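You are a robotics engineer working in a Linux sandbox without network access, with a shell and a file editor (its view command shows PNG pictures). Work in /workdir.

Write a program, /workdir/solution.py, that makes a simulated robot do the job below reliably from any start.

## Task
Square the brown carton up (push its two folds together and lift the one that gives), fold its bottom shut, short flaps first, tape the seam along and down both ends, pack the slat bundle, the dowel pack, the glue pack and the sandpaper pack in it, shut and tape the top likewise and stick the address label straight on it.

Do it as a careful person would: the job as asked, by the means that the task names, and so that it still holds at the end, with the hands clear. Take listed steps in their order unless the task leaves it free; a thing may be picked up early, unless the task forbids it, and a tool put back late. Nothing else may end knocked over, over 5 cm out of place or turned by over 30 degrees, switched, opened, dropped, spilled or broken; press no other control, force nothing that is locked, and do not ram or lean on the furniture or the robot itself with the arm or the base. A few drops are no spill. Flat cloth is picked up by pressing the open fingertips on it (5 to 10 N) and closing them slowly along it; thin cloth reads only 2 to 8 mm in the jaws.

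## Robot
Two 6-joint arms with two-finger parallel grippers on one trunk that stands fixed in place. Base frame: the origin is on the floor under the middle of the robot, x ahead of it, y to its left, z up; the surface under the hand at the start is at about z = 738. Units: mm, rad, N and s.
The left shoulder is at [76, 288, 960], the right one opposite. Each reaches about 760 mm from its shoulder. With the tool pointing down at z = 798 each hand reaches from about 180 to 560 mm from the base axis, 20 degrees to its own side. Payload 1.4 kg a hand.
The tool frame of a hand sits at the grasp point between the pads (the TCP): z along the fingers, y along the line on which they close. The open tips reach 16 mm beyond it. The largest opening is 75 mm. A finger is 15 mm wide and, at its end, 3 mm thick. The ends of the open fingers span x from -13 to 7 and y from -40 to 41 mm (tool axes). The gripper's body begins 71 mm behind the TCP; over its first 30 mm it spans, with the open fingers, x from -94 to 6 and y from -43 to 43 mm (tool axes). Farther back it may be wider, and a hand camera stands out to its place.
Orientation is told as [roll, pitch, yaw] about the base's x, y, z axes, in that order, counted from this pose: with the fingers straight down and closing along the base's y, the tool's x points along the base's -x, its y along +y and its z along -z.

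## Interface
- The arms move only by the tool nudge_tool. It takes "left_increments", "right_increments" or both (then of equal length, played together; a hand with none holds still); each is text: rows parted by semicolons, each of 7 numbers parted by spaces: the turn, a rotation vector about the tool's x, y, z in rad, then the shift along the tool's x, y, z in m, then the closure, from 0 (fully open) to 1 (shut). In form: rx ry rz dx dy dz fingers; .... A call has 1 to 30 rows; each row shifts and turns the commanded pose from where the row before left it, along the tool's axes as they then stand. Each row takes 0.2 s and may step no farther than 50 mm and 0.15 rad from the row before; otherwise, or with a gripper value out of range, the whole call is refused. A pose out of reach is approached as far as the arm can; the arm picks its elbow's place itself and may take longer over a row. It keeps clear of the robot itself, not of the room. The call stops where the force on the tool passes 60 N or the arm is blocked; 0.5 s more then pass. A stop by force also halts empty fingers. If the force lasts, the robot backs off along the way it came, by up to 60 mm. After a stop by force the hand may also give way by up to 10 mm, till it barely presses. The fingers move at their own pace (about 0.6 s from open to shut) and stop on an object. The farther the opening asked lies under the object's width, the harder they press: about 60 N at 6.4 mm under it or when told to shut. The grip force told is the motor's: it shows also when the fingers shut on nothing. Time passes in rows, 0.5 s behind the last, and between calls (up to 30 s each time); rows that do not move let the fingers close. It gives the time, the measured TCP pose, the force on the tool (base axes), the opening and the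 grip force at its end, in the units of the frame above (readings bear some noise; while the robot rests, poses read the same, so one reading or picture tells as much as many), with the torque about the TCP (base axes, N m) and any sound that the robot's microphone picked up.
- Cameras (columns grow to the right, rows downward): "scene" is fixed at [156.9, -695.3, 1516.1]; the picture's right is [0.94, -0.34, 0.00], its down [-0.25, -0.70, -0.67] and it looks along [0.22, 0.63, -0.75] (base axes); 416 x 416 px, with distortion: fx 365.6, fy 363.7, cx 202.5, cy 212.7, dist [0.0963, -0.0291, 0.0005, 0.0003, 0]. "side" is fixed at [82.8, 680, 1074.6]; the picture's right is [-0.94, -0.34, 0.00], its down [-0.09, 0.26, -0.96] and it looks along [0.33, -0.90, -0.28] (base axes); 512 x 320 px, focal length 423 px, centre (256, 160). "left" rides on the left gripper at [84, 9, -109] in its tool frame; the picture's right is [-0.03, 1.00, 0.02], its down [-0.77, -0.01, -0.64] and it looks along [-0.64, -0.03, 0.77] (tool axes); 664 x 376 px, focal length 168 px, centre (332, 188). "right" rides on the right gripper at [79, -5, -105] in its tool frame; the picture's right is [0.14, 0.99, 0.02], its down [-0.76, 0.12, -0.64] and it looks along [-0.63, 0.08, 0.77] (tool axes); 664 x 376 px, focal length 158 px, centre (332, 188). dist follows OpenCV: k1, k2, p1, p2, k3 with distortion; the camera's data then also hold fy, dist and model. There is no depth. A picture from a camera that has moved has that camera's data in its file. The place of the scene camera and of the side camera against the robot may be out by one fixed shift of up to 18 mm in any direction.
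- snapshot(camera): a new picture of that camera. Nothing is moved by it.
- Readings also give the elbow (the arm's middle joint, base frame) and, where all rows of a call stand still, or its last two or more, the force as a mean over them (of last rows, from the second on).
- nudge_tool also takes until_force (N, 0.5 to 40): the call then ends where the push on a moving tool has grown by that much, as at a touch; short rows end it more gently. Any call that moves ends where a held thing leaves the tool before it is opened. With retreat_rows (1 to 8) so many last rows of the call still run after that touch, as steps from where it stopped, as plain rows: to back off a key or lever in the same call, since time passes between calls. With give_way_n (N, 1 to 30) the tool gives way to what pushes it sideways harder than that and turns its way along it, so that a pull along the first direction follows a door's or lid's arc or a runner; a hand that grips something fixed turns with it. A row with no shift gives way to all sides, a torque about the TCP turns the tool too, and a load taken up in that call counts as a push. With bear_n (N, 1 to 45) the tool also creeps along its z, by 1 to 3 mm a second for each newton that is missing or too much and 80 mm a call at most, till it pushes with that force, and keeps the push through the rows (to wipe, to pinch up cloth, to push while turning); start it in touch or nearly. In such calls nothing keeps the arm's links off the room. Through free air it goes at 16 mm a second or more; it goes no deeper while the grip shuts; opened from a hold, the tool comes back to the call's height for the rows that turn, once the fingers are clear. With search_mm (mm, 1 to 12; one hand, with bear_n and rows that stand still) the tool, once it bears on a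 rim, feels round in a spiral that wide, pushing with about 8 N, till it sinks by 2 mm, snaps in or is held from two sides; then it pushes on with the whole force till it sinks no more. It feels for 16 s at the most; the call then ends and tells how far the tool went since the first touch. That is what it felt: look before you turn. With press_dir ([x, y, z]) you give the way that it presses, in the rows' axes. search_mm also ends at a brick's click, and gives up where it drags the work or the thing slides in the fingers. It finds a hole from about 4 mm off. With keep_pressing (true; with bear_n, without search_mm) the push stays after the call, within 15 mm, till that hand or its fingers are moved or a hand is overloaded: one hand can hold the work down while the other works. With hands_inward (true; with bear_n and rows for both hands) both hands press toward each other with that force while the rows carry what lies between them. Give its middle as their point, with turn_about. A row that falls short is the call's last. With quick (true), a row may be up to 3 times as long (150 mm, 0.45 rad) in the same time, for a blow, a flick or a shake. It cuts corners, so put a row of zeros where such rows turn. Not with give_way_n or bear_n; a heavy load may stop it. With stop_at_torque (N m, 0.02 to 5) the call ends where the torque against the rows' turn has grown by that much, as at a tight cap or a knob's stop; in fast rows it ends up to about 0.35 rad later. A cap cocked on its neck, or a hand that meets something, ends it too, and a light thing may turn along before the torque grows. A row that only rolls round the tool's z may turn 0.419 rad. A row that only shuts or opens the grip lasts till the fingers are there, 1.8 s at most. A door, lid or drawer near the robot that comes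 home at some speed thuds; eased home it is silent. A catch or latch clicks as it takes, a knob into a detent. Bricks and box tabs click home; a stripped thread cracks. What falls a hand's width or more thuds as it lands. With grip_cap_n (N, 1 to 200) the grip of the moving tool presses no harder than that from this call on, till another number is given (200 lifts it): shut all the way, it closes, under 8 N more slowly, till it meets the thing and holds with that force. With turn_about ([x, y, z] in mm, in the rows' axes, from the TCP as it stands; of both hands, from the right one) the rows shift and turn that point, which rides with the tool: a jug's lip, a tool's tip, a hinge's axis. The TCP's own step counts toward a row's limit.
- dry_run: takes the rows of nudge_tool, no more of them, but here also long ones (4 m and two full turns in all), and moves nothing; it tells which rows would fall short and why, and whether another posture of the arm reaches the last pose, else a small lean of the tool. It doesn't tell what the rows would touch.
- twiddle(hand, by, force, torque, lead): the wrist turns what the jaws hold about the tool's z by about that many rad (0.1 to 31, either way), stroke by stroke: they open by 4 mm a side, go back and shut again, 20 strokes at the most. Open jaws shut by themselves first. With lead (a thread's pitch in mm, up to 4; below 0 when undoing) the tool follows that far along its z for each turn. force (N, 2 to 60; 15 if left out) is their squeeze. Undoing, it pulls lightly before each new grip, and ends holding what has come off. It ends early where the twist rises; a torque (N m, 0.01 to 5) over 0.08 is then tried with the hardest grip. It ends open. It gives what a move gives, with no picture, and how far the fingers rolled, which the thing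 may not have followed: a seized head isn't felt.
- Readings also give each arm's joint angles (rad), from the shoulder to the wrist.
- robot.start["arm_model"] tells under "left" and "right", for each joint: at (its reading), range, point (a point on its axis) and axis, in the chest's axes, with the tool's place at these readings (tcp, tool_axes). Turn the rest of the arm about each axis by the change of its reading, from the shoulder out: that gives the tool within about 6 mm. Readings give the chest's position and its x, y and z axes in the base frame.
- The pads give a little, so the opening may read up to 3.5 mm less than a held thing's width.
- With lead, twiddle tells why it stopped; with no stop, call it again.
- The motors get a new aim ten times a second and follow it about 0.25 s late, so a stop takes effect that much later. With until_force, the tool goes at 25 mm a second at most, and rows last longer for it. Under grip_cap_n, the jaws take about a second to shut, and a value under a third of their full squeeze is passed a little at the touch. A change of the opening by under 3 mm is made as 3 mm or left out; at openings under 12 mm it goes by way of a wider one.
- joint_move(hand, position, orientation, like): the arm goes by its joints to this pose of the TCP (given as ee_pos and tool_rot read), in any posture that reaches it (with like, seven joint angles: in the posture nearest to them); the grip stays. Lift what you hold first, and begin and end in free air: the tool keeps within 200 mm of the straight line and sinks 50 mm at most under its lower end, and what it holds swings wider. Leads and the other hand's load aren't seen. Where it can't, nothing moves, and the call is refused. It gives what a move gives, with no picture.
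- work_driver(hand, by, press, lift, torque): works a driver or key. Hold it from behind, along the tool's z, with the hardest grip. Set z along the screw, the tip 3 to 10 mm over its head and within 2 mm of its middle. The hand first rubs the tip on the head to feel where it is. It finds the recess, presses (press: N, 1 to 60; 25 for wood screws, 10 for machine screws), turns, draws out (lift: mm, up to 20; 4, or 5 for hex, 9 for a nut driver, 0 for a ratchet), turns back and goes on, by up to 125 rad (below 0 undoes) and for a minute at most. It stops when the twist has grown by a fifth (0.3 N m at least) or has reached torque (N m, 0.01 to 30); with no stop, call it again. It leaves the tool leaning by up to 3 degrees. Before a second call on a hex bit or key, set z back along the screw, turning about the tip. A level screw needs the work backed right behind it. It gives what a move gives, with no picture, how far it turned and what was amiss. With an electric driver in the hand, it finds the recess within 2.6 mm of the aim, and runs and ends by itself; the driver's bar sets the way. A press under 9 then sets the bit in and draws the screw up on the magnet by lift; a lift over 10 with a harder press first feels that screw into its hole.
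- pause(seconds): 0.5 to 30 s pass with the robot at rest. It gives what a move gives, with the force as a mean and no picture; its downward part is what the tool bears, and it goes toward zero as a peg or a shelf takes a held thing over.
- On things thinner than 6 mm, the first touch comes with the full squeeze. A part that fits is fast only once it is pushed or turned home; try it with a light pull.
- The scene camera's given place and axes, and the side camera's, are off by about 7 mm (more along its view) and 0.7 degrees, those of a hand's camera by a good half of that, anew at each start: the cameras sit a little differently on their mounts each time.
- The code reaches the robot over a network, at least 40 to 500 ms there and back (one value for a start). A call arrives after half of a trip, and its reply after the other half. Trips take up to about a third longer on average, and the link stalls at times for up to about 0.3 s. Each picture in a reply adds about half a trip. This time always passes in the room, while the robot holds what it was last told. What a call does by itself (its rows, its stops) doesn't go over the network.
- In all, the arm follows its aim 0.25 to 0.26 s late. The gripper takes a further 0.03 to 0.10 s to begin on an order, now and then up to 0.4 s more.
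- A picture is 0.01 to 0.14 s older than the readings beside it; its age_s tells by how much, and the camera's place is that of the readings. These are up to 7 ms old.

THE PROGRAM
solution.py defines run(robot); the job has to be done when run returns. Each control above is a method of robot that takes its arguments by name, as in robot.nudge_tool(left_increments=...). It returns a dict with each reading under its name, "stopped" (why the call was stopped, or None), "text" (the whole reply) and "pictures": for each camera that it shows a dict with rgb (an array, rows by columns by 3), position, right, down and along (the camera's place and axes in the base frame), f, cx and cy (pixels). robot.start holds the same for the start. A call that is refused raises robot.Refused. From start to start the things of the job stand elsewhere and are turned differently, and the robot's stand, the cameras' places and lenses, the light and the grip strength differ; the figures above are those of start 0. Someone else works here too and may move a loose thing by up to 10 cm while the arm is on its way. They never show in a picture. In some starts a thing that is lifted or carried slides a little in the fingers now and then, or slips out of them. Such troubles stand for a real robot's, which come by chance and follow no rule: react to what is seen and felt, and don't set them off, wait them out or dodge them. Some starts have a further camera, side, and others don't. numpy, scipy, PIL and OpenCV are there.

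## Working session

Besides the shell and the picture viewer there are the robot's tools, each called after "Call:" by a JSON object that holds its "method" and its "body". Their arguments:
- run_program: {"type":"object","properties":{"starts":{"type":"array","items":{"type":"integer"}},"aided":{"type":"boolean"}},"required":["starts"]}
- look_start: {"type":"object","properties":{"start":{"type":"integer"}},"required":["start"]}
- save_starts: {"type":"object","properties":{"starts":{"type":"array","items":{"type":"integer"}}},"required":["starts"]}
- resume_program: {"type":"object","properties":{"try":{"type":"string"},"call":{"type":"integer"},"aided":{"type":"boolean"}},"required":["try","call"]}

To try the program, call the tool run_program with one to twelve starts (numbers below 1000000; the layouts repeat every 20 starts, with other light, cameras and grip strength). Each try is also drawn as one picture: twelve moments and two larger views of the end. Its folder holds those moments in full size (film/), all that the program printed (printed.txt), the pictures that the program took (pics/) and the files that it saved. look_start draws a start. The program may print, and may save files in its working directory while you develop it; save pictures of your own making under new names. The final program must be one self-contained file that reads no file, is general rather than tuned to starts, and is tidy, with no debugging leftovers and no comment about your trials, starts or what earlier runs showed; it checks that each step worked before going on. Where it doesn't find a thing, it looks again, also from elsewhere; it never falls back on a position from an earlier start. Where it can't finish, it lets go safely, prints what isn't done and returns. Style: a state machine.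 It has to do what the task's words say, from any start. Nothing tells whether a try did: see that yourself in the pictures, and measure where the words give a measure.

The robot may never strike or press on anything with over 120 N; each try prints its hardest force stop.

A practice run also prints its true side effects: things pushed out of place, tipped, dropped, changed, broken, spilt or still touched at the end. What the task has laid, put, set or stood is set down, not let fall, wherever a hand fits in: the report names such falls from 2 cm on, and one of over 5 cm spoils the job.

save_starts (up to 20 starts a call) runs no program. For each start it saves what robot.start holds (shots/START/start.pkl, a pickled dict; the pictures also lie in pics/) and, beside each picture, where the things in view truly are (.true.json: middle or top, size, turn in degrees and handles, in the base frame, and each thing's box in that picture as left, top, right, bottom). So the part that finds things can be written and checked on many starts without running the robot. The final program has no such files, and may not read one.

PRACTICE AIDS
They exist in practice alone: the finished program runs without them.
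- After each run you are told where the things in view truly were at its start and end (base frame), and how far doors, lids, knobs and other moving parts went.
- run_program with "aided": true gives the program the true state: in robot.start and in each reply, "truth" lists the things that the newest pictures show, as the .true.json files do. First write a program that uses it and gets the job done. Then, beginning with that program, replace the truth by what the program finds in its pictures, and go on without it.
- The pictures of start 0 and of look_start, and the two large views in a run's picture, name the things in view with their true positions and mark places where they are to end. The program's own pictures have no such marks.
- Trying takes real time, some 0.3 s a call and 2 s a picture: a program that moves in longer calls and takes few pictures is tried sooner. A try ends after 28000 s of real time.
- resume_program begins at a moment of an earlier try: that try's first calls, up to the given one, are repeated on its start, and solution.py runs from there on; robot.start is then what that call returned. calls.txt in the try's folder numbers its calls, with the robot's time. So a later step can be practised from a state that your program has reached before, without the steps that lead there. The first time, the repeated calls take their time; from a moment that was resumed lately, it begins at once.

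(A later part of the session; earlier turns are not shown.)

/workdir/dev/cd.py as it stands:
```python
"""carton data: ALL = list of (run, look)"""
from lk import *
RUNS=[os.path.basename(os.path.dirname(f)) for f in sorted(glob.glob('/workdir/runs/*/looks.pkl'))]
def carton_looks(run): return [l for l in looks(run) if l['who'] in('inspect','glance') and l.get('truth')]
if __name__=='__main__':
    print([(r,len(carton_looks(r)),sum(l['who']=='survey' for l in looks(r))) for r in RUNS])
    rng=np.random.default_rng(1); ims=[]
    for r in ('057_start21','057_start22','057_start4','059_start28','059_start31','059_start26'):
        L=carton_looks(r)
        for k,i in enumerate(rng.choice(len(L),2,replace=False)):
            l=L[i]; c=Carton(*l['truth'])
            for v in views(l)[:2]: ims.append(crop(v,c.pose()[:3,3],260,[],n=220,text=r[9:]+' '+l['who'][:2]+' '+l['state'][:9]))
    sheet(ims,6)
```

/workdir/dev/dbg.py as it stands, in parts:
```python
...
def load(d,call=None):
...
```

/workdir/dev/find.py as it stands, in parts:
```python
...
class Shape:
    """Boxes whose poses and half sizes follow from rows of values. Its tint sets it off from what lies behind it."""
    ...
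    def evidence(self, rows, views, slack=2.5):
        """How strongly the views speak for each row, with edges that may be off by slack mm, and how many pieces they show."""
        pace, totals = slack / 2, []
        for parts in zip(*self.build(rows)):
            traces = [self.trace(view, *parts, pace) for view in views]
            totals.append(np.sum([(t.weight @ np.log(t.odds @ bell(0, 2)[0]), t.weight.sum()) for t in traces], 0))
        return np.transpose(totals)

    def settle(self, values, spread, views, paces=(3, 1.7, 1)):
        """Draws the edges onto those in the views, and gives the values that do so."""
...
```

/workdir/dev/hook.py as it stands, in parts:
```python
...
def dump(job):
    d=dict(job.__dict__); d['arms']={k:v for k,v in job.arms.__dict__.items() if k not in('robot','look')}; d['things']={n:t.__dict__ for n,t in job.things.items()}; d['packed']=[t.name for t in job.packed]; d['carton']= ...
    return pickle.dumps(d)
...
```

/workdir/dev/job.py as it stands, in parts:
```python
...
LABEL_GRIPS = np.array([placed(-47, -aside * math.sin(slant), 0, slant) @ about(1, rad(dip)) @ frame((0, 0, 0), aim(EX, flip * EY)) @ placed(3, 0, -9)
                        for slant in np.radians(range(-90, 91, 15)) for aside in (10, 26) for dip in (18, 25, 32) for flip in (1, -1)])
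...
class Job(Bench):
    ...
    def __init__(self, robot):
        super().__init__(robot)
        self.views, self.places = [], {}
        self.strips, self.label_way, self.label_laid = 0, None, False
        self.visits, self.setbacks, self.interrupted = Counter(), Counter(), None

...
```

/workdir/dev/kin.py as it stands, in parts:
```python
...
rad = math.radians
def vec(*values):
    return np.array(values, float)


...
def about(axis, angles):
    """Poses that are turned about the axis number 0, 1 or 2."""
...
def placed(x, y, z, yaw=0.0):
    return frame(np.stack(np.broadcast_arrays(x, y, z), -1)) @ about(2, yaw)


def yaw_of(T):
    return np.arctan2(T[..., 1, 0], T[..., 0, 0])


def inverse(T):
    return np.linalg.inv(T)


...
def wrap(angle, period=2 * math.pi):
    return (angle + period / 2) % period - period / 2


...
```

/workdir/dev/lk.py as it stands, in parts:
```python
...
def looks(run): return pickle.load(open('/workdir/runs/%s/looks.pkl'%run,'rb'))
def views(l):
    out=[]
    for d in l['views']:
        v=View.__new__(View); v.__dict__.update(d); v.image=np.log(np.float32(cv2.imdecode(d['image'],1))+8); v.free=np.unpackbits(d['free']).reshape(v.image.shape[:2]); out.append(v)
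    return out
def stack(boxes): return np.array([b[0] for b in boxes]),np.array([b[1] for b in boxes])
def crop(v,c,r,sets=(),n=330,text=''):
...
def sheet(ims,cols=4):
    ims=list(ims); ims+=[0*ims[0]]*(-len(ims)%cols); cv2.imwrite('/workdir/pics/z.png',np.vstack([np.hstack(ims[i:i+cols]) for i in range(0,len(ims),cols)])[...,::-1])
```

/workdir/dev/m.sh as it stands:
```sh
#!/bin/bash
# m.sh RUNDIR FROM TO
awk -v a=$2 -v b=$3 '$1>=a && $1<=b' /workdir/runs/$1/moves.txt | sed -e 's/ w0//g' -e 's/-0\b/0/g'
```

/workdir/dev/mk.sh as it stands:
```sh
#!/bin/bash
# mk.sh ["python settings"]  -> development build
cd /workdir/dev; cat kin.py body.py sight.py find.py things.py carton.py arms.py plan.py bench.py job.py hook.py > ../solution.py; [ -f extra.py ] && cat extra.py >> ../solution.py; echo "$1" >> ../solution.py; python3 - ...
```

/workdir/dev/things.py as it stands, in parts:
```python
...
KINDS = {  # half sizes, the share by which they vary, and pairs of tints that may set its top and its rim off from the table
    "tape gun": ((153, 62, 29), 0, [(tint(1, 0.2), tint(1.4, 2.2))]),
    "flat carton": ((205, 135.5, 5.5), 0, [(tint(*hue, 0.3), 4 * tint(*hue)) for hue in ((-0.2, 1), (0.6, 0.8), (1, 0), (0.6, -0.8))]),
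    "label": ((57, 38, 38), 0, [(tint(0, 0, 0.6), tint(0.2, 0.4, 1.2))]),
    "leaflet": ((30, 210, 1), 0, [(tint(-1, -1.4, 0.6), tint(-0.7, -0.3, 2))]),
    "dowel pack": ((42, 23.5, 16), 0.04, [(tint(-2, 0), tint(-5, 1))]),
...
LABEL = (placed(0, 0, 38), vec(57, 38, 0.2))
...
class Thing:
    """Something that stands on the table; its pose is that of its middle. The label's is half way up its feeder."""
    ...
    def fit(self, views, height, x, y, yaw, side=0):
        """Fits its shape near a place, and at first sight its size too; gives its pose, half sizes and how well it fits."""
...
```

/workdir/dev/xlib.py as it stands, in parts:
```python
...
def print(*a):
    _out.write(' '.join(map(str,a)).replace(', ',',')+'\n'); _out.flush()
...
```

```bash
cd /workdir/dev; cat find.py things.py; grep -n "def TRUE_LABEL" -A14 hook.py
```

```text
# ---------------------------------------------------------------- fitting shapes made of boxes to pictures
def first_hit(eye, rays, poses, halves):
    """How many of its own lengths each ray goes before it meets a box."""
    start = np.einsum("ba,bac->bc", eye - poses[:, :3, 3], poses[:, :3, :3])[:, None]
    slowness = 1 / (rays @ poses[:, :3, :3] + 1e-9)
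    middle, span = -start * slowness, halves[:, None] * np.abs(slowness)
    near, far = (middle - span).max(-1), (middle + span).min(-1)
    return np.where((near < far) & (far > 0), near, np.inf).min(0)


def edge_points(halves, spacing):
    """Points along the edges of boxes: the box, the edge's axis and the place in half sizes."""
    rows = np.array([(box, axis, *np.roll(((2 * k + 1) / n - 1, u, v), axis))
                     for (box, axis), n in np.ndenumerate(np.int32(2 * halves / spacing + 0.5))
                     for k in range(n) for u in (-1, 1) for v in (-1, 1)])
    return rows[:, 0].astype(int), rows[:, 1].astype(int), rows[:, 2:]


def tint(red, yellow, light=0.0):
    """Weights for the logarithms of red, green and blue that tell how much redder, yellower and lighter a colour is."""
    return vec(red, yellow - red, -yellow) + light / 3


OFFSETS = np.arange(-16, 17)
VIEW_PLAY = 2.0                         # mm by which a view may be out of place


def bell(shifts, width):
    return np.exp(-0.5 * ((OFFSETS - np.reshape(shifts, (-1, 1))) / width) ** 2) / (math.sqrt(2 * math.pi) * width)


class Trace(NamedTuple):
    """The pieces of a shape's edges that a view shows, and the odds that each lies so many paces across its way."""
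    pieces: np.ndarray
    across: np.ndarray = np.zeros((0, 3))
    weight: np.ndarray = np.zeros(0)
    odds: np.ndarray = np.zeros((0, len(OFFSETS)))


class Shape:
    """Boxes whose poses and half sizes follow from rows of values. Its tint sets it off from what lies behind it."""

    def __init__(self, boxes, example, tint, spacing, inner_edges):
        self.boxes, self.tint, self.spacing, self.inner_edges = boxes, np.float32(tint), spacing, inner_edges
        self.box, self.axis, self.place = edge_points(boxes(np.array([example]))[1][0], spacing)

    def build(self, rows):
        """For each row, the boxes' poses and half sizes and the middles of the pieces of their edges."""
        poses, halves = self.boxes(np.array(rows))
        own = poses[:, self.box]
        return poses, halves, np.einsum("npab,npb->npa", own[..., :3, :3], self.place * halves[:, self.box]) + own[..., :3, 3]

    def trace(self, view, poses, halves, points, pace):
        eye = view.pose[:3, 3]
        hit = lambda places: first_hit(eye, places - eye, poses, halves)
        ways = poses[self.box, :3, self.axis]
        distance = np.linalg.norm(points - eye, axis=1, keepdims=True)
        across = np.cross((points - eye) / distance, ways)
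        weight = np.linalg.norm(across, axis=1, keepdims=True)
        across /= weight
        pieces = np.flatnonzero(view.shows(view.project(points)))
        pieces = pieces[hit(points[pieces]) > 0.998]
        rim = sum(s * np.isfinite(hit(points[pieces] + 4 * s * across[pieces])) for s in (1, -1))
        if not self.inner_edges:
            outer = (rim != 0) & np.isinf(hit(points[pieces] - rim[:, None] * across[pieces]))
            pieces, rim = pieces[outer], rim[outer]
        if not len(pieces):
            return Trace(pieces)
        points, ways, distance, across, weight = (a[pieces] for a in (points, ways, distance, across, weight))
        middle, sights, rim = view.project(points)[:, None], (points - eye) / distance, rim[:, None]
        along, aside = (view.project(points + way)[:, None] - middle for way in (ways, across))
        pixels = middle + np.float32(pace * np.arange(-18, 19))[:, None] * aside
        colours = sum(view.colours(pixels + k * self.spacing / 4.6 * along) for k in range(-2, 3)) / 5
        grey, tint = colours.mean(-1), colours @ self.tint
        edge = (np.tanh(4 * np.abs(grey[:, 3:-1] - grey[:, 1:-3]))
                + np.tanh(rim * (tint[:, 4:] + tint[:, 3:-1] - tint[:, 1:-3] - tint[:, :-4]))).clip(0) ** 2
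        missing = np.where(rim, 0.2, 0.6)
        # Pieces that lie over one another in the picture share their weight.
        overlap = ((1 - np.abs(across @ sights.T) * distance / 9).clip(0) * (across @ across.T) ** 8
                   * (1 - cdist(sights, sights) * distance / (self.spacing * weight + 1)).clip(0))
        return Trace(pieces, across, weight[:, 0] / overlap.sum(1), missing + (1 - missing) * edge / (edge.mean(1, keepdims=True) + 0.01))

    def evidence(self, rows, views, slack=2.5):
        """How strongly the views speak for each row, with edges that may be off by slack mm, and how many pieces they show."""
        pace, totals = slack / 2, []
        for parts in zip(*self.build(rows)):
            traces = [self.trace(view, *parts, pace) for view in views]
            totals.append(np.sum([(t.weight @ np.log(t.odds @ bell(0, 2)[0]), t.weight.sum()) for t in traces], 0))
        return np.transpose(totals)

    def settle(self, values, spread, views, paces=(3, 1.7, 1)):
        """Draws the edges onto those in the views, and gives the values that do so."""
        count = len(values)
        values, spread, x = np.array(values), np.array(spread), np.zeros(count + 3 * len(views))
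        for pace in paces:
            poses, halves, points = self.build(values + spread * (x[:count] + 0.01 * np.eye(count + 1, count, -1)))
            traces = [self.trace(view, poses[0], halves[0], points[0], pace) for view in views]
            slopes = np.vstack([np.c_[np.einsum("kpa,pa->pk", points[1:, t.pieces] - points[0, t.pieces], t.across) / 0.01,
                                      np.kron(own, VIEW_PLAY * t.across)] for t, own in zip(traces, np.eye(len(views)))]) / pace
            odds, weight, first = np.vstack([t.odds for t in traces]), 0.4 * np.hstack([t.weight for t in traces]), x.copy()
            for width in np.geomspace(3.5, 1.6, 10):
                shifts = slopes @ (x - first)
                shares, misses = (odds - 0.1) * bell(shifts, width), (OFFSETS - shifts[:, None]) / width
                total = shares.sum(1) + 0.1
                pull = (shares * misses).sum(1) / total
                firmness = np.clip(1 + pull ** 2 - ((shares * misses ** 2).sum(1) + 0.1) / total, 0.25, 1)
                x += np.linalg.solve(slopes.T * (weight * firmness) @ slopes / width ** 2 + np.eye(len(x)), slopes.T @ (weight * pull) / width - x)
        return values + spread * x[:count]


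MAP_STEP = 4.0
MAP = np.stack(np.meshgrid(np.arange(-160, 1040, MAP_STEP), np.arange(-880, 800, MAP_STEP), [0.0], indexing="ij"), -1)[:, :, 0]


def colour_map(views, height):
    """The colours on a level plane, mostly from the views that look down most steeply, and where any view sees it."""
    total, weights, points = 0.0, 0.0, MAP + (0, 0, height)
    for view in views:
        pixels = view.project(points)
        weight = view.shows(pixels) * ((view.pose[2, 3] - height) ** 2 / ((points - view.pose[:3, 3]) ** 2).sum(-1)) ** 4
        total, weights = total + weight[..., None] * view.colours(pixels), weights + weight
    return np.float32(total / (weights[..., None] + 1e-12)), weights > 1e-5


def covered(points, boxes, margin=0.0):
    """Which points lie over or under one of these boxes."""
    inside = np.zeros(points.shape[:-1], bool)
    for pose, half in boxes:
        level = about(2, yaw_of(pose))[:3, :2]
        inside |= (np.abs((points - pose[:3, 3]) @ level) < half @ np.abs(pose[:3, :3].T @ level) + margin).all(-1)
    return inside


def spots(boxes, image, valid, allowed, yaws):
    """Where (x, y, yaw) the plan of some boxes stands out from what lies round it, and by how much; the best first."""
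    size = int(max(np.linalg.norm(np.abs(pose[:2, 3]) + half[:2]) for pose, half in boxes) / MAP_STEP) + 8
    patch = MAP[:2 * size + 1, :2 * size + 1] - MAP[size, size]
    layers, scores = np.float32(np.dstack([image * valid, image * image * valid, valid])), []
    for yaw in yaws:
        turned, parts = [(about(2, yaw) @ pose, half) for pose, half in boxes], []
        for kernel in (covered(patch, turned, -2), covered(patch, turned, 20) & ~covered(patch, turned, 4)):
            first, second, share = cv2.split(cv2.filter2D(layers, -1, np.float32(kernel / kernel.sum()), borderType=cv2.BORDER_CONSTANT))
            share = np.maximum(share, 1e-3)
            parts.append((first / share, np.sqrt(np.abs(second / share - (first / share) ** 2)), share))
        (inside, uneven, inside_share), (ring, _, ring_share) = parts
        scores.append(np.where(allowed & (inside_share > 0.5) & (ring_share > 0.3), (inside - ring - 0.5 * uneven) * inside_share, -1))
    score, best = np.max(scores, 0), np.argmax(scores, 0)
    least = max(0.5 * score.max(), 0.03)
    while score.max() > least:
        at = np.unravel_index(score.argmax(), score.shape)
        yield (*MAP[at][:2], yaws[best[at]], score[at])
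        score[np.linalg.norm(MAP - MAP[at], axis=-1) < 45] = -1


# ---------------------------------------------------------------- the table and the things on it
TABLE_HALF = vec(372, 675, 50)
PACKS = ("slat bundle", "sandpaper pack", "glue pack", "dowel pack")
KINDS = {  # half sizes, the share by which they vary, and pairs of tints that may set its top and its rim off from the table
    "tape gun": ((153, 62, 29), 0, [(tint(1, 0.2), tint(1.4, 2.2))]),
    "flat carton": ((205, 135.5, 5.5), 0, [(tint(*hue, 0.3), 4 * tint(*hue)) for hue in ((-0.2, 1), (0.6, 0.8), (1, 0), (0.6, -0.8))]),
    "label": ((57, 38, 38), 0, [(tint(0, 0, 0.6), tint(0.2, 0.4, 1.2))]),
    "leaflet": ((30, 210, 1), 0, [(tint(-1, -1.4, 0.6), tint(-0.7, -0.3, 2))]),
    "dowel pack": ((42, 23.5, 16), 0.04, [(tint(-2, 0), tint(-5, 1))]),
    "sandpaper pack": ((49.5, 25.5, 12), 0.04, [(tint(1.2, 1, 0.2), tint(2, 2, 0.3))]),
    "slat bundle": ((100, 22.5, 11.5), 0.01, [(tint(-0.2, -0.2, 1), tint(0.4, 0))]),
    "glue pack": ((54.5, 20, 17), 0.04, [(tint(-1, -1.4, 0.6), tint(-4, -5)), (tint(-1.4, 0, 0.6), tint(-5, 2))]),
}
GUN_HANDLE = (placed(-91, -17.5, 0), vec(60, 11, 15))
# How the gun rests on the table after none to three quarter turns about its length.
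SIDES = placed(0, 0, vec(0, 17, -2, 20)) @ about(1, -np.radians((0, 6.6, 5, 21.4))) @ about(0, np.radians((0, 90, 180, 270)))
LEAFLET = (placed(65, 0, 131) @ about(1, rad(35.5)), vec(2, 210, 163))
LEAFLET_FOOT = (placed(-17, 0, 0), vec(14, 215, 1))
LABEL = (placed(0, 0, 38), vec(57, 38, 0.2))
FEEDER = (placed(27, 0, 0), vec(59, 60, 37))
LOOKS = {"tape gun": [GUN_HANDLE] + [(placed(35, 9, 0, rad(30 * k)), vec(52.5, 14.2, 24)) for k in range(6)],
         "leaflet": [LEAFLET], "label": [LABEL]}
BULK = {"tape gun": [GUN_HANDLE, (placed(35, 9, 0), vec(50, 50, 29)), (placed(112, -28, 0, rad(-30)), vec(48, 22, 29))],
        "leaflet": [(placed(90, 0, 0), vec(120, 235, 3)), LEAFLET], "label": [(placed(14, 0, 0), vec(74, 64, 41))]}


def side_of(pose):
    return round(2 * math.atan2(pose[2, 1], pose[2, 2]) / math.pi) % 4


def find_table(views, height):
    """The table as a box. Its edges are lines at its height on which the views agree."""
    slopes, count = 0.0, 1.0
    for view in views:
        pixels = view.project(MAP + (0, 0, height))
        seen = cv2.erode(np.uint8(view.shows(pixels)), np.ones((7, 7)))[..., None, None]
        slopes, count = slopes + seen * np.stack(np.gradient(cv2.GaussianBlur(view.colours(pixels), (0, 0), 1.5), axis=(0, 1)), -1), count + seen

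    def best_place(yaw):
        axes = about(2, yaw)[:2, :2]
        steep = np.linalg.norm(slopes.reshape(-1, 3, 2) @ axes, axis=1)
        votes, places = np.maximum(steep - 2 * steep[:, ::-1], 0) / (steep.sum(1, keepdims=True) + 0.02), MAP[..., :2].reshape(-1, 2) @ axes
        score, middle = 0.0, []
        for axis, middles in enumerate((np.arange(380, 720, 4), np.arange(-300, 200, 4))):
            counts, bins = np.histogram(places[:, axis], 600, (-1200, 1200), weights=votes[:, axis])
            lines = np.convolve(counts, (-1, -1, -1, -1, 0, 1, 2, 2, 2, 1, 0, -1, -1, -1, -1), "same")
            both = sum(np.interp(middles + s * TABLE_HALF[axis], bins[1:] - 2, lines) for s in (1, -1))
            score, middle = score + both.max(), middle + [middles[both.argmax()]]
        return score, *(axes @ middle), height, yaw

    guesses = [place[1:] for place in sorted(map(best_place, np.radians(range(-45, 46))))[-12:]]
    top = Shape(lambda rows: (placed(*rows.T)[:, None], np.tile(TABLE_HALF * (1, 1, 0.01), (len(rows), 1, 1))), guesses[0], (0, 0, 0), 40, False)
    rows = [top.settle(guess, (15, 15, 0, 0.02), views, (5, 2.5)) for guess in guesses]
    return placed(*rows[top.evidence(rows, views, 6.0)[0].argmax()]) @ placed(0, 0, -TABLE_HALF[2])


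class Thing:
    """Something that stands on the table; its pose is that of its middle. The label's is half way up its feeder."""

    def __init__(self, name):
        self.name, self.half, self.tint = name, vec(*KINDS[name][0]), KINDS[name][2][0][1]
        self.pose, self.home, self.clarity = None, None, 0.0

    def boxes(self, pose=None):
        pose = self.pose if pose is None else pose
        return [Solid(pose @ part, half) for part, half in BULK.get(self.name, [(np.eye(4), self.half)])]

    def looks(self, rows, side):
        """Its boxes for rows of x, y, the table's height, yaw and scale."""
        poses = placed(rows[:, 0], rows[:, 1], rows[:, 2] + rows[:, 4] * self.half[2], rows[:, 3])[:, None]
        parts, halves = map(np.array, zip(*LOOKS.get(self.name, [(np.eye(4), self.half)])))
        return poses @ SIDES[side] @ parts, rows[:, None, 4:] * halves

    def fit(self, views, height, x, y, yaw, side=0):
        """Fits its shape near a place, and at first sight its size too; gives its pose, half sizes and how well it fits."""
        size, guess = self.half.max(), (x, y, height, yaw, 1)
        shape = Shape(lambda rows: self.looks(rows, side), guess, self.tint, 10 if size < 200 else 16, self.name in PACKS)
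        spread = 8 + size / 12, 8 + size / 12, 1.5, 0.03 + 10 / size, 0 if self.clarity else KINDS[self.name][1]
        values = shape.settle(guess, spread, views, (4.5, 3, 2, 1.4, 1))
        x, y, _, yaw, scale = values
        total, seen = shape.evidence([values], views, 3.0)[:, 0]
        return placed(x, y, height + scale * self.half[2], yaw) @ SIDES[side], scale * self.half, total / (seen + 8) * (abs(scale - 1) < 0.12)

    def search(self, views, table, others, allowed, yaws):
        """Looks for it on a map of the table and fits its shape where it may be."""
        height = table[2, 3] + TABLE_HALF[2]
        colours, seen = colour_map(views, height + self.half[2] * (2 if self.name == "label" else 1.3))
        valid = seen & covered(MAP, [(table, TABLE_HALF)], -4) & ~covered(MAP, others, 8)
        plans, found = [{"tape gun": LOOKS["tape gun"], "leaflet": [LEAFLET_FOOT]}.get(self.name, [(np.eye(4), self.half)])], []
        if self.name == "tape gun" and self.home is not None:
            plans += [[(resting @ GUN_HANDLE[0], GUN_HANDLE[1])] for resting in SIDES[1:]]
        for (top_tint, self.tint), (side, plan) in itertools.product(KINDS[self.name][2], enumerate(plans)):
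            for *place, contrast in itertools.islice(spots(plan, colours @ top_tint, valid, allowed, yaws), 5):
                pose, _, fit = self.fit(views, height, *place, side)
                if not covered(pose[:3, 3], others):
                    found.append((fit * (contrast if len(plans) == 1 else 1), self.tint, pose))
        if not found:
            return None, self.half, 0.0
        NOTE.append(found)
        _, self.tint, pose = max(found, key=lambda f: f[0])
        return self.fit(views, height, *pose[:2, 3], yaw_of(pose), side_of(pose))
122:def TRUE_LABEL(job,near,views):
123-    r=job.arms.robot; t=r.fresh.get('address label'); Dev.looks.append(dict(call=r.n,who='label',near=near,truth=t,views=pack_views(views)))
124-    return t and 'true %s tilt %d'%(xyy(inverse(near)@placed(*t['centre'],yaw_of(near)+wrap(rad(t['yaw']+90)-yaw_of(near),math.pi))),t['tilt'])
125-def TROUBLE(job,n,e):
126-    LOG('TROUBLE',job.arms.robot.n,n,e,'%.0f'%LAST[0],'>'.join(f.name for f in traceback.extract_tb(e.__traceback__)[2:]))
127-    if job.carton and not isinstance(e,Moved): PEEK(job)
128-def run(robot):
129-    global FAKE
130-    FAKE=type(robot).__name__=='Fake'; r=Proxy(robot); states={}; Dev.looks=[]
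131-    if RESUME:
132-        d=pickle.loads(pickle.load(open(RESUME[0]+'/states.pkl','rb'))[RESUME[1]]); r.start=d['arms']['reading']; job=Dev(r); a=job.arms; a.__dict__.update(d.pop('arms')); job.__dict__.update(d); r.n=RESUME[1]
133-        job.things={n:Thing(n) for n in d['things']}
134-        for n,t in job.things.items(): t.__dict__.update(d['things'][n])
135-        job.packed=[job.things[n] for n in d['packed']]; job.carton=job.last_seen=Carton(*d['carton']); job.setbacks.clear(); job.visits.clear(); state=getattr(job,RESUME[2] or job.state)
136-        if FAKE: robot.T=dict(a.command); robot.start.update(a.reading)
```

```bash
cd /workdir/dev; cat dbg.py lk.py t5.py; sed -n 100,107p ../runs/073_start118/calls.txt | cut -c1-200; python3 - <<'E'
import pickle,numpy as np
np.set_printoptions(precision=2,suppress=True,linewidth=150)
S=pickle.load(open('/workdir/runs/073_start118/states.pkl','rb'))
d=pickle.loads(S[106]); a=d['arms']; print(a['reading']['left_joint angles'],a['reading']['left_ee_pos'],a['reading']['left_tool_rot'],a['reading'].get('text','')[:700]); print(a['command']['left'], a['rests'])
E
```

```text
"""load a saved state: job=load(dir,call=None) with a Fake robot"""
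import os; os.environ['OMP_NUM_THREADS']=os.environ['OPENBLAS_NUM_THREADS']='1'
import sys; sys.path.insert(0,'/workdir'); sys.path.insert(0,'/workdir/dev'); os.makedirs('/tmp/dbg',exist_ok=True); os.chdir('/tmp/dbg')
import solution as S, fake
from solution import *
S.FAKE=True; S.LOG=print
def load(d,call=None):
    lay=int(re.findall(r'\d+',str(d))[-1])%20
    d='/tmp/fake/%d'%d if isinstance(d,int) else '/workdir/runs/'+d
    st=pickle.load(open(d+'/states.pkl','rb')); d=pickle.loads(st[call or max(st)]); robot=fake.Fake(lay); r=Proxy(robot)
    r.start=d['arms']['reading']; job=Dev(r); a=job.arms; a.__dict__.update(d.pop('arms')); job.__dict__.update(d)
    job.things={n:Thing(n) for n in d['things']}
    for n,t in job.things.items(): t.__dict__.update(d['things'][n])
    job.packed=[job.things[n] for n in d['packed']]; job.carton=job.last_seen=Carton(*d['carton']); robot.T=dict(a.command); robot.start.update(a.reading); robot.job=job
    a.look=lambda h:type('V',(),dict(pose=a.pose(h)@CAMERA,hand=h))
    return job
"""looks loader: L=looks('051_start0'); views(l); crop(); sheet()"""
from dbg import *
import glob
def looks(run): return pickle.load(open('/workdir/runs/%s/looks.pkl'%run,'rb'))
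def views(l):
    out=[]
    for d in l['views']:
        v=View.__new__(View); v.__dict__.update(d); v.image=np.log(np.float32(cv2.imdecode(d['image'],1))+8); v.free=np.unpackbits(d['free']).reshape(v.image.shape[:2]); out.append(v)
    return out
def stack(boxes): return np.array([b[0] for b in boxes]),np.array([b[1] for b in boxes])
def crop(v,c,r,sets=(),n=330,text=''):
    c=np.asarray(c,float); eye=v.pose[:3,3]; R=aim(c-eye,EZ); g=np.linspace(-r,r,n); X,Y=np.meshgrid(g,g); px=v.project(c+X[...,None]*R[:,1]-Y[...,None]*R[:,0])
    im=np.ascontiguousarray(np.uint8(255*(np.clip(np.exp(v.colours(px))-8,0,255)/255*(.5+.5*v.shows(px))[...,None])**.8))
    for boxes,col in sets:
        poses,halves=stack(boxes)
        b,_,u=edge_points(halves,r/20); P=np.einsum('nab,nb->na',poses[b,:3,:3],halves[b]*u)+poses[b,:3,3]; P=P[first_hit(eye,P-eye,poses,halves)>.998]
        d=(P-eye)@R; d=d[d[:,2]>1]; d=d[:,:2]/d[:,2:]*np.linalg.norm(c-eye)/r*(n-1)/2
        for a,bb in d[np.abs(d).max(1)<n/2-1]: im[int(n/2-a),int(n/2+bb)]=col
    cv2.putText(im,text,(3,14),0,.45,(255,255,0),1); return im
def raw(v,w=500): return cv2.resize(np.uint8((np.exp(v.image)-7.9)*(.6+.4*v.free[...,None])),(w,w*376//664),interpolation=cv2.INTER_AREA)
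def sheet(ims,cols=4):
    ims=list(ims); ims+=[0*ims[0]]*(-len(ims)%cols); cv2.imwrite('/workdir/pics/z.png',np.vstack([np.hstack(ims[i:i+cols]) for i in range(0,len(ims),cols)])[...,::-1])
"""evidence gain of flap jumps"""
from cd import *
from multiprocessing import Pool
def one(r):
    cv2.setNumThreads(1); out=[]; shape=CARTON_SHAPE
    for l in carton_looks(r):
        if 'TILT' in l['note'] or l['who']!='inspect': continue
        t=Carton(*l['truth']); g=Carton(*l['prior'])
        if t.pitch or g.pitch: continue
        vs=views(l); g=g._replace(x=t.x,y=t.y,yaw=t.yaw,shear=t.shear)
        c=Carton(*shape.settle(g,g.leeway(10),vs))
        for side in (1,3,0,2):
            if side%2==0 and max(t.flap1,t.flap3)>rad(15) or side in l['miss']: continue
            A=np.arange(-12,95 if side%2 else 115,6); e=shape.evidence([c]+[c.folded([side],rad(a)) for a in A],vs,3.0)[0]
            k=e[1:].argmax(); out.append((r,l['call'],l['state'],side,np.degrees(g.angle(side)),np.degrees(c.angle(side)),np.degrees(t.angle(side)),A[k],e[1+k]-e[0]))
    return out
if __name__=='__main__':
    R=[r for r in RUNS if r[:3] in('070','069','068','064')]; print(R)
    O=sum(Pool(2).map(one,R,1),[]); pickle.dump(O,open('/tmp/t5.pkl','wb')); print(len(O))
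    false=sorted([o for o in O if abs(o[5]-o[6])<10 and abs(o[7]-o[6])>14],key=lambda o:-o[8]); true=sorted([o for o in O if abs(o[5]-o[6])>12],key=lambda o:-o[8])
    for n,L in(('false',false[:14]),('true',true)):
        print(n)
        for o in L: print(o[0][:3],o[0][9:],*o[1:4],'exp %.0f set %.0f true %.0f best %.0f gain %.1f'%o[4:])
100 194.2 s snapshot
101 196.5 s nudge_tool
102 197.4 s nudge_tool
103 197.4 s snapshot
104 202.9 s nudge_tool
105 203.7 s nudge_tool
106 203.8 s snapshot
107 205.7 s nudge_toolTraceback (most recent call last):
  File "<stdin>", line 4, in <module>
KeyError: 106
```

```bash
cd /workdir/dev; sed -n 60,171p kin.py; ./m.sh 073_start118 106 135 | grep " l " | cut -c1-60
```

```text
def placed(x, y, z, yaw=0.0):
    return frame(np.stack(np.broadcast_arrays(x, y, z), -1)) @ about(2, yaw)


def yaw_of(T):
    return np.arctan2(T[..., 1, 0], T[..., 0, 0])


def inverse(T):
    return np.linalg.inv(T)


def apply(T, points):
    return np.asarray(points, float) @ T[:3, :3].T + T[:3, 3]


def shifted(T, by):
    return frame(by) @ T


def blend(A, B, s):
    """The pose a share s of the way from A to B."""
    return frame(A[:3, 3] + s * (B[:3, 3] - A[:3, 3]),
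                 A[:3, :3] @ from_rotvec(s * to_rotvec(A[:3, :3].T @ B[:3, :3])))


def aim(fingers, camera):
    """Tool axes with the fingers along one direction and the camera's side toward another."""
    z = unit(fingers)
    x = unit(np.asarray(camera, float) - z * (z @ np.asarray(camera, float)))
    return np.column_stack([x, np.cross(z, x), z])


def apart(A, B):
    """How far two poses differ, in mm; a turn counts as it shows 120 mm from its axis."""
    return np.linalg.norm(A[:3, 3] - B[:3, 3]) + 120 * np.linalg.norm(to_rotvec(A[:3, :3].T @ B[:3, :3]))


def wrap(angle, period=2 * math.pi):
    return (angle + period / 2) % period - period / 2


# ---------------------------------------------------------------- arm kinematics
UPPER_ARM, FOREARM, FOREARM_BEND, WRIST_LINK = 264.0, 252.24, 0.2402, 73.9
WRIST_IN_TOOL = vec(-44.0, 0.0, -166.4)
JOINT_LOW = vec(-2.583, -1.536, 0.035, -1.536, 0.035, -2.059)
JOINT_HIGH = vec(3.019, 2.059, 3.054, 1.536, 3.107, 2.059)
MIRROR = np.diag([1.0, -1.0, 1.0, 1.0])


def arm_points(hand, q):
    """Shoulder, elbow and the two wrist joints."""
    out = vec(math.cos(q[0]), -SIDE[hand] * math.sin(q[0]), 0)
    points = [vec(60, 300 * SIDE[hand], 960) + 20 * out]
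    for length, lean in ((UPPER_ARM, q[1]), (FOREARM, q[1] + q[2] - FOREARM_BEND), (WRIST_LINK, q[1] + q[2] + q[3])):
        points.append(points[-1] + length * (math.sin(lean) * out + math.cos(lean) * EZ))
    return np.array(points)


def tool_pose(hand, q):
    R = turn(EZ, q[0]) @ turn(EY, q[1] + q[2] + q[3]) @ turn(EX, q[4] - math.pi / 2) @ turn(EZ, q[5])
    T = frame(arm_points("right", q)[3] - R @ WRIST_IN_TOOL, R)
    return MIRROR @ T @ MIRROR if hand == "left" else T


def joints_for(hand, T):
    """Joint angles for tool poses, and the room (rad) left to the nearest limit; below 0 is out of reach."""
    T = MIRROR @ T @ MIRROR if hand == "left" else np.asarray(T)
    w = T[..., :3, :3] @ WRIST_IN_TOOL + T[..., :3, 3] - (60, -300, 960)
    q1 = np.arctan2(w[..., 1], w[..., 0])
    c, s = np.cos(q1)[..., None], np.sin(q1)[..., None]
    out, across = c * T[..., 0, :3] + s * T[..., 1, :3], c * T[..., 1, :3] - s * T[..., 0, :3]
    lean = np.arctan2(out[..., 2], T[..., 2, 2]) % (2 * math.pi)
    q5 = np.arccos(np.clip(across[..., 2], -1, 1))
    q6 = np.arctan2(across[..., 0], across[..., 1])
    r = np.hypot(w[..., 0], w[..., 1]) - 20 - WRIST_LINK * np.sin(lean)
    z = w[..., 2] - WRIST_LINK * np.cos(lean)
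    cos_bend = (r * r + z * z - UPPER_ARM ** 2 - FOREARM ** 2) / (2 * UPPER_ARM * FOREARM)
    bend = np.arccos(np.clip(cos_bend, -1, 1))
    q2 = np.arctan2(r, z) - np.arctan2(FOREARM * np.sin(bend), UPPER_ARM + FOREARM * np.cos(bend))
    q3 = bend + FOREARM_BEND
    q = np.stack([q1, q2, q3, lean - q2 - q3, q5, q6], -1)
    return q, np.minimum(2.0 * (0.99 - cos_bend), np.minimum(q - JOINT_LOW, JOINT_HIGH - q).min(-1))


JOINT_STIFFNESS = vec(80, 80, 80, 10, 10, 10)       # N m / rad


def jacobian(hand, q, point):
    """How a point of the tool (m) and the tool's turn (rad) follow the joints."""
    T = tool_pose(hand, q)
    J = np.zeros((6, 6))
    for j in range(6):
        Tj = tool_pose(hand, q + 1e-5 * np.eye(6)[j])
        W = (Tj[:3, :3] @ T[:3, :3].T) / 1e-5
        J[:, j] = [*((apply(Tj, point) - apply(T, point)) / 1e-2), W[2, 1], W[0, 2], W[1, 0]]
    return J


def within_limits(hand, q):
    """A posture that the arm can take. Where a joint is at its end, the first three keep the tool in its place."""
    clipped = lambda q: np.clip(q, JOINT_LOW + (0, 0, 0.3, 0.02, 0, 0.02), JOINT_HIGH - 0.02)
    miss, J = (tool_pose(hand, q) - tool_pose(hand, clipped(q)))[:3, 3] / 1000, jacobian(hand, q, (0, 0, 0))[:3, :3]
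    return clipped(q + np.r_[np.linalg.solve(J.T @ J + 1e-3 * np.eye(3), J.T @ miss), 0, 0, 0])


def leaning(hand, T, force, point=(0, 0, 0), torque=(0, 0, 0)):
    """The command with which the soft arm stands at T while it exerts a force at a point of the tool."""
    q = joints_for(hand, T)[0]
    return tool_pose(hand, q + jacobian(hand, q, point).T @ np.r_[force, torque] / JOINT_STIFFNESS)
107 l [595 283 138] e[-3 0 -6] F[-2 0 0] w28
109 l [415 232 133] e[0 4 -2] F[2 0 0] w28
110 l [414 230 132] e[-1 2 -2] F[1 0 0] w28
114 l [490 210 199] e[-3 -1 -5] F[2 0 0] w28
115 l [491 210 200] e[-2 -1 -4] F[0 0 -1] w28
117 l [642 202 101] e[2 2 5] F[3 -1 0] w28
118 l [642 201 98] e[2 1 2] F[2 0 1] w28
120 l [642 201 99] e[2 1 2] F[0 0 0] w75
121 l [586 221 70] e[2 -1 3] F[-1 1 0] w75
122 l [586 221 70] e[2 -2 3] F[0 1 0] w75
124 l [578 227 19] e[3 -3 7] F[0 0 -1] w75
125 l [575 229 12] e[0 -1 1] F[-1 1 0] w48
126 l [572 229 60] e[-3 0 -7] F[2 0 -1] w48
127 l [563 267 68] e[1 -2 1] F[2 -1 0] w48
128 l [562 267 67] e[0 -2 0] F[1 0 -1] w48
129 l [561 267 12] e[-1 -2 3] F[-1 0 0] w48
130 l [561 267 12] e[-1 -2 3] F[0 0 -1] w48
131 l [562 267 12] e[0 -1 3] F[-2 0 1] w63
132 l [562 267 64] e[0 -1 -3] F[-1 0 -1] w63
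134 l [563 268 69] e[1 -1 2] F[0 0 0]
135 l [369 232 44] e[-2 -1 -1] F[1 0 -1]
```

```bash
cd /workdir/dev; ./mk.sh ""; cat > l1.py <<'E'
from lk import *
S.LOG=lambda *a:None
ims=[]
for r,ks in (('073_start119',(0,1)),('071_start89',(1,)),('070_start73',(0,)),('073_start112',(0,)),('070_start50',(0,))):
    L=[l for l in looks(r) if l['who']=='label']
    for k in ks:
        l=L[k]; vs=views(l); t=l['truth']; near=l['near']; T=placed(*t['centre'][:2],near[2,3],rad(t['yaw']+90))
        for v in vs: ims.append(crop(v,near[:3,3],110,[([(T,LABEL[1])],(255,0,0))],n=300,text='%s %d %s'%(r[9:],k,v.hand)))
sheet(ims)
E
python3 l1.py
```

```text
(no output)
```

View /workdir/pics/z.png

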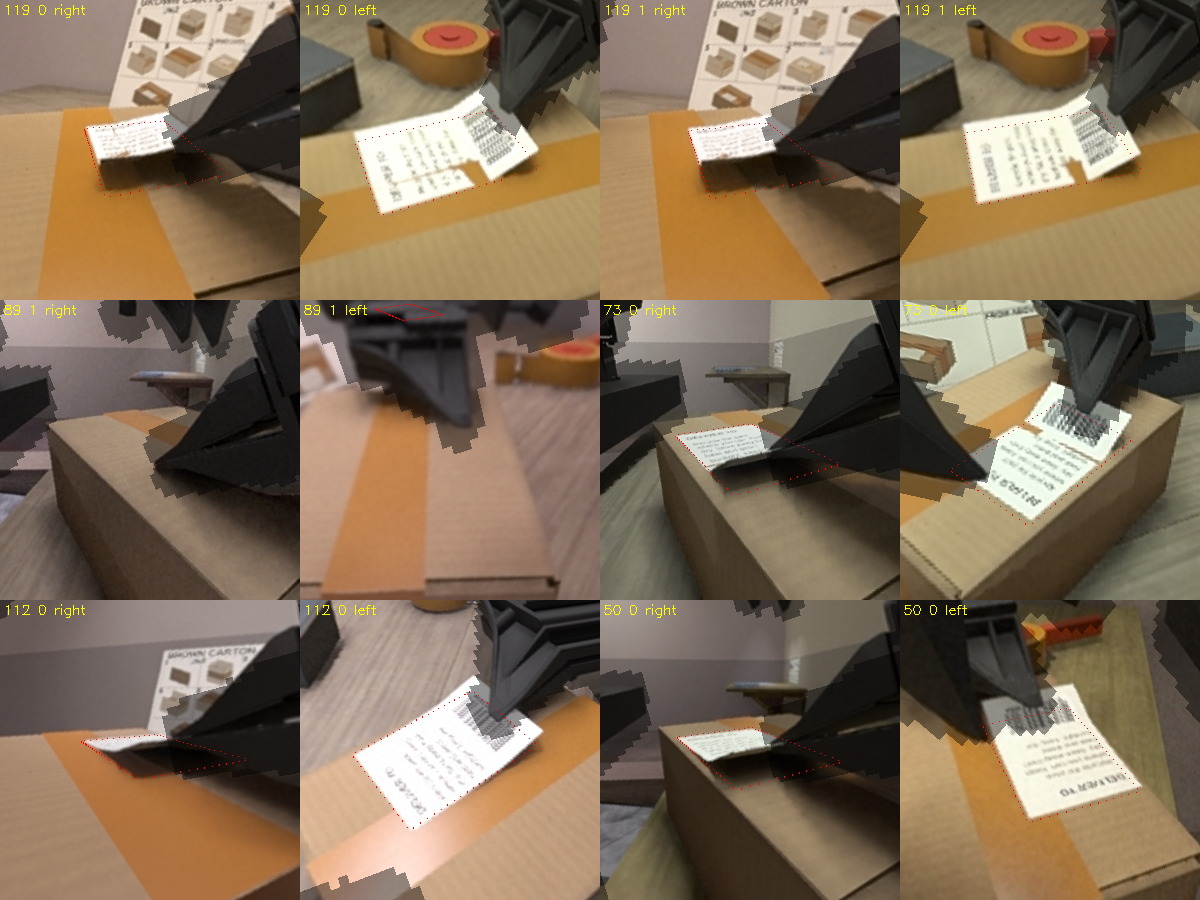

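```bash
cd /workdir/dev; cat > l2.py <<'E'
from lk import *
from multiprocessing import Pool
S.LOG=lambda *a:None
def label_parts(rows):
    x,y,z,yaw,roll,pitch,bend=rows.T
    flat=placed(x,y,z,yaw)@about(1,pitch)@about(0,roll)
    return np.stack([flat@placed(19,0,0),flat@placed(-19,0,0)@about(1,bend)@placed(-19,0,0)],1),np.tile(vec((38,38,.2),(19,38,.2)),(len(rows),1,1))
SH=Shape(label_parts,np.zeros(7),KINDS['label'][2][0][1],10,False)
def one(r):
    cv2.setNumThreads(1); out=[]
    for l in [l for l in looks(r) if l['who']=='label']:
        vs=views(l); t=l['truth']; near=l['near']
        if not t: continue
        T=inverse(near)@placed(*t['centre'],yaw_of(near)+wrap(rad(t['yaw']+90)-yaw_of(near),math.pi))
        gs=[near @ placed(x, y, 0, rad(yaw)) for x in (0, -22, 22) for y in (0, -16, 16) for yaw in (0, -12, 12)]
        lab=Thing('label'); lab.clarity=1
        p,_,q=max((lab.fit(vs,near[2,3]-76,*G[:2,3],yaw_of(G)) for G in gs),key=lambda f:f[2]); O=inverse(near)@p
        rows=[SH.settle((*G[:2,3],G[2,3]+2,yaw_of(G),0,0,.2),(12,12,3,.2,.1,.05,.3),vs,(4.5,3,2,1.4,1)) for G in gs]
        tot,seen=SH.evidence(rows,vs,3.0); k=(tot/(seen+float(sys.argv[1]))).argmax(); v=rows[k]; N=inverse(near)@placed(*v[:4])
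        f=lambda A:np.r_[A[:2,3],np.degrees(yaw_of(A))]
        out.append((r,l['call'],f(T),f(O)-f(T),q,f(N)-f(T),tot[k]/(seen[k]+8),np.degrees(v[4:]),t['tilt']))
    return out
if __name__=='__main__':
    np.set_printoptions(precision=1,suppress=True)
    R=[d.split('/')[-2] for d in sorted(glob.glob('/workdir/runs/0[67]*/out.txt')) if '== lay_label' in open(d).read()]
    O=sum(Pool(2).map(one,R,1),[]); pickle.dump(O,open('/tmp/l2.pkl','wb'))
    G=[o for o in O if np.abs(o[2][:2]).max()<50]
    for k,n in((3,'old'),(5,'new')):
        E=np.abs([o[k] for o in G]); print(n,len(G),'median',np.median(E,0),'p90',np.percentile(E,90,0),'max',E.max(0),'minq',np.sort([o[k+1] for o in G])[:4]*100,'false q',np.sort([o[k+1] for o in O if np.abs(o[2][:2]).max()>=50])[-4:]*100)
    for o in G:
        if np.abs(o[3][2])>2.5 or np.abs(o[5][2])>2 or np.abs(o[5][:2]).max()>7: print(o[0],o[1],o[2],'old',o[3],'%.2f'%o[4],'new',o[5],'%.2f'%o[6],o[7],o[8])
E
time python3 l2.py 30
```

```text
old 72 median [1.3 1.0 0.6] p90 [3.0 2.4 3.5] max [45.3  6.4 10.7] minq [21.2 29.9 34.1 38.7] false q [20.8 21.2 29.1 36.9]
new 72 median [1.1 1.1 0.3] p90 [3.2 1.8 0.8] max [9.3 4.2 1.8] minq [73.3 74.8 78.4 78.7] false q [58.7 63.0 69.9 71.7]
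070_start50 1022 [ 6.0 -0.2  0.7] old [-3.0  4.9 -2.5] 0.63 new [-2.7  2.3  0.1] 1.00 [ 1.8  2.4 27.2] 4
070_start50 1026 [ 2.7 -3.3  2.7] old [-2.6  4.2 -3.5] 0.59 new [-2.4  1.5 -0.5] 0.98 [ 1.8  2.5 27.5] 5
070_start73 1172 [5.9 0.7 0.1] old [33.5  6.4 10.7] 0.30 new [-2.8 -0.8  1.0] 0.75 [-0.2  0.8 28.1] 0
070_start73 1176 [-26.0   0.6  -8.9] old [45.3 -0.8  8.4] 0.39 new [-2.6 -1.5  0.5] 0.78 [-0.4  0.5 28.4] 0
070_start73 1180 [-46.7   5.2  -7.9] old [-2.5 -4.7  3.9] 0.39 new [-2.0 -1.7  0.7] 0.79 [-0.3  0.7 28.7] 0
071_start89 960 [ 1.9 -4.3 -0.3] old [34.6  4.1  7.8] 0.64 new [-1.2  1.4 -0.3] 0.98 [-0.0 -0.2 25.5] 0
071_start89 965 [-34.9  -0.8  -7.3] old [35.4  1.7  8.9] 0.60 new [-0.8  1.3 -0.3] 0.87 [-0.1 -0.2 25.9] 0
073_start112 924 [ 2.3 -2.0  0.2] old [-0.3 -0.8  3.1] 0.69 new [1.0 4.2 1.8] 1.06 [ 0.8 -0.6 21.3] 7
073_start112 928 [-1.5  0.4 -2.8] old [-1.3 -0.2  3.3] 0.75 new [-1.2  2.6  0.5] 1.08 [-0.0  2.3 17.2] 5
073_start117 922 [ 9.3 -4.9  0.3] old [ 0.6 -2.3  0.3] 0.42 new [ 9.3 -1.2  1.1] 0.92 [-2.4 -4.4 41.0] 3
073_start119 891 [6.0 3.7 2.5] old [-1.1 -3.6  4.3] 0.40 new [-0.5 -1.4  0.3] 1.04 [-6.4  0.3 26.2] 8
073_start119 895 [ 1.9  0.9 -3.5] old [-1.3 -2.5  4.4] 0.51 new [-0.7 -0.6  0.5] 1.05 [-5.6 -0.3 26.3] 8
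real	0m53.414s
user	1m27.641s
sys	0m1.705s
```

```bash
cd /workdir/dev; cat > l3.py <<'E'
from lk import *
for d in sorted(glob.glob('/workdir/runs/0[6-9]*/out.txt')+glob.glob('/workdir/runs/1*/out.txt')):
    txt=open(d).read()
    if '== check_label' not in txt or d[14:17]<sys.argv[1]: continue
    r=d.split('/')[-2]; c=int(re.findall(r'== press_label call (\d+)',txt)[-1])
    L=[l for l in looks(r) if l['who']=='label' and l['truth']]
    if not L: continue
    a=[l for l in L if l['call']<=c][-1]; b=L[-1]
    P=lambda l:placed(*l['truth']['centre'],yaw_of(a['near'])+wrap(rad(l['truth']['yaw']+90)-yaw_of(a['near']),math.pi))
    D=inverse(P(a))@P(b); st=pickle.load(open(d.replace('out.txt','states.pkl'),'rb')); way=pickle.loads(st[max(st)])['label_way']; G=LABEL_GRIPS[way%len(LABEL_GRIPS)]
    pk=re.findall(r"'yaw': ([-\d.]+)",txt[txt.rindex('== press_label'):])
    print(r,'moved',np.round(D[:2,3]),'%.0f'%np.degrees(yaw_of(D)),'peek %.0f'%np.degrees(wrap(rad(float(pk[0])-a['truth']['yaw']),math.pi)) if pk else '','fingers',np.round(G[:3,2],1),'at',np.round(G[:2,3]),re.findall(r'press the label (.*?) cam',txt)[-1])
E
python3 l3.py 060
```

```text
060_start40 moved [-3 -1] 1 peek 1 fingers [1 -0 -0] at [-54 8] 26 l az0 tilt10
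060_start46 moved [-16 -2] 2 peek 0 fingers [1 0 -0] at [-55 3] 26 l az-72 tilt20
060_start51 moved [-4 -2] 1 peek 1 fingers [1 -0 -0] at [-54 12] 26 l az-72 tilt10
064_start45 moved [-4 -0] -0 peek 0 fingers [1 -0 -0] at [-54 7] 26 l az0 tilt10
070_start50 moved [-1 -1] -0 peek 0 fingers [1 0 -0] at [-55 3] 26 l az0 tilt10
070_start52 moved [-3 0] -1 peek -1 fingers [1 0 -0] at [-55 3] 23 l az-72 tilt10
070_start63 moved [-2 -0] 0 peek 0 fingers [1 0 -0] at [-55 3] 11 l az-72 tilt20
070_start73 moved [12 -7] -1 peek -1 fingers [1 0 -0] at [-55 3] 26 l az-72 tilt10
070_start77 moved [-4 -0] 0 peek 0 fingers [1 -0 -0] at [-54 7] 26 l az-72 tilt20
070_start78 moved [-2 1] -0 peek 0 fingers [1 0 -0] at [-55 3] 15 l az-72 tilt10
071_start80 moved [-2 1] 0 peek 0 fingers [1 -0 -0] at [-54 8] 26 l az-72 tilt20
071_start81 moved [-1 0] 1 peek 1 fingers [1 -0 -0] at [-54 8] 26 l az-72 tilt20
071_start82 moved [-3 -3] -5 peek -5 fingers [1 0 -0] at [-56 -14] 26 l az-72 tilt20
071_start87 moved [-4 -0] 0 peek 0 fingers [1 -0 -0] at [-54 12] 26 l az-72 tilt10
071_start89 moved [-4 2] -2 peek -2 fingers [1 0 -0] at [-55 3] 26 l az-72 tilt10
071_start94 moved [-4 -2] -0 peek 0 fingers [1 1 -0] at [-55 -22] 26 l az-72 tilt10
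073_start103 moved [-2 1] 0 peek 0 fingers [1 -0 -0] at [-54 8] 26 l az-72 tilt20
073_start104 moved [-2 -2] -1 peek -1 fingers [1 -0 -0] at [-54 8] 26 l az-36 tilt20
073_start105 moved [-4 -0] 1 peek 1 fingers [1 0 -0] at [-55 3] 26 l az-72 tilt20
073_start108 moved [-1 0] 0 peek 0 fingers [1 -0 -0] at [-54 8] 26 l az-72 tilt20
073_start110 moved [-2 0] -0 peek 0 fingers [1 -0 -0] at [-54 12] 26 l az-72 tilt10
073_start112 moved [-1 0] -0 peek 0 fingers [1 0 -0] at [-56 3] 26 l az-72 tilt20
073_start113 moved [-3 0] 0 peek 0 fingers [1 0 -0] at [-55 3] 26 l az-72 tilt10
073_start116 moved [-2 -0] -0 peek 0 fingers [1 0 -0] at [-55 3] 20 l az-72 tilt20
073_start117 moved [-2 1] 0 peek 0 fingers [1 0 -0] at [-55 3] 26 l az-72 tilt10
073_start119 moved [-3 -1] -2 peek -2 fingers [1 0 -0] at [-55 -6] 26 l az-36 tilt20
```

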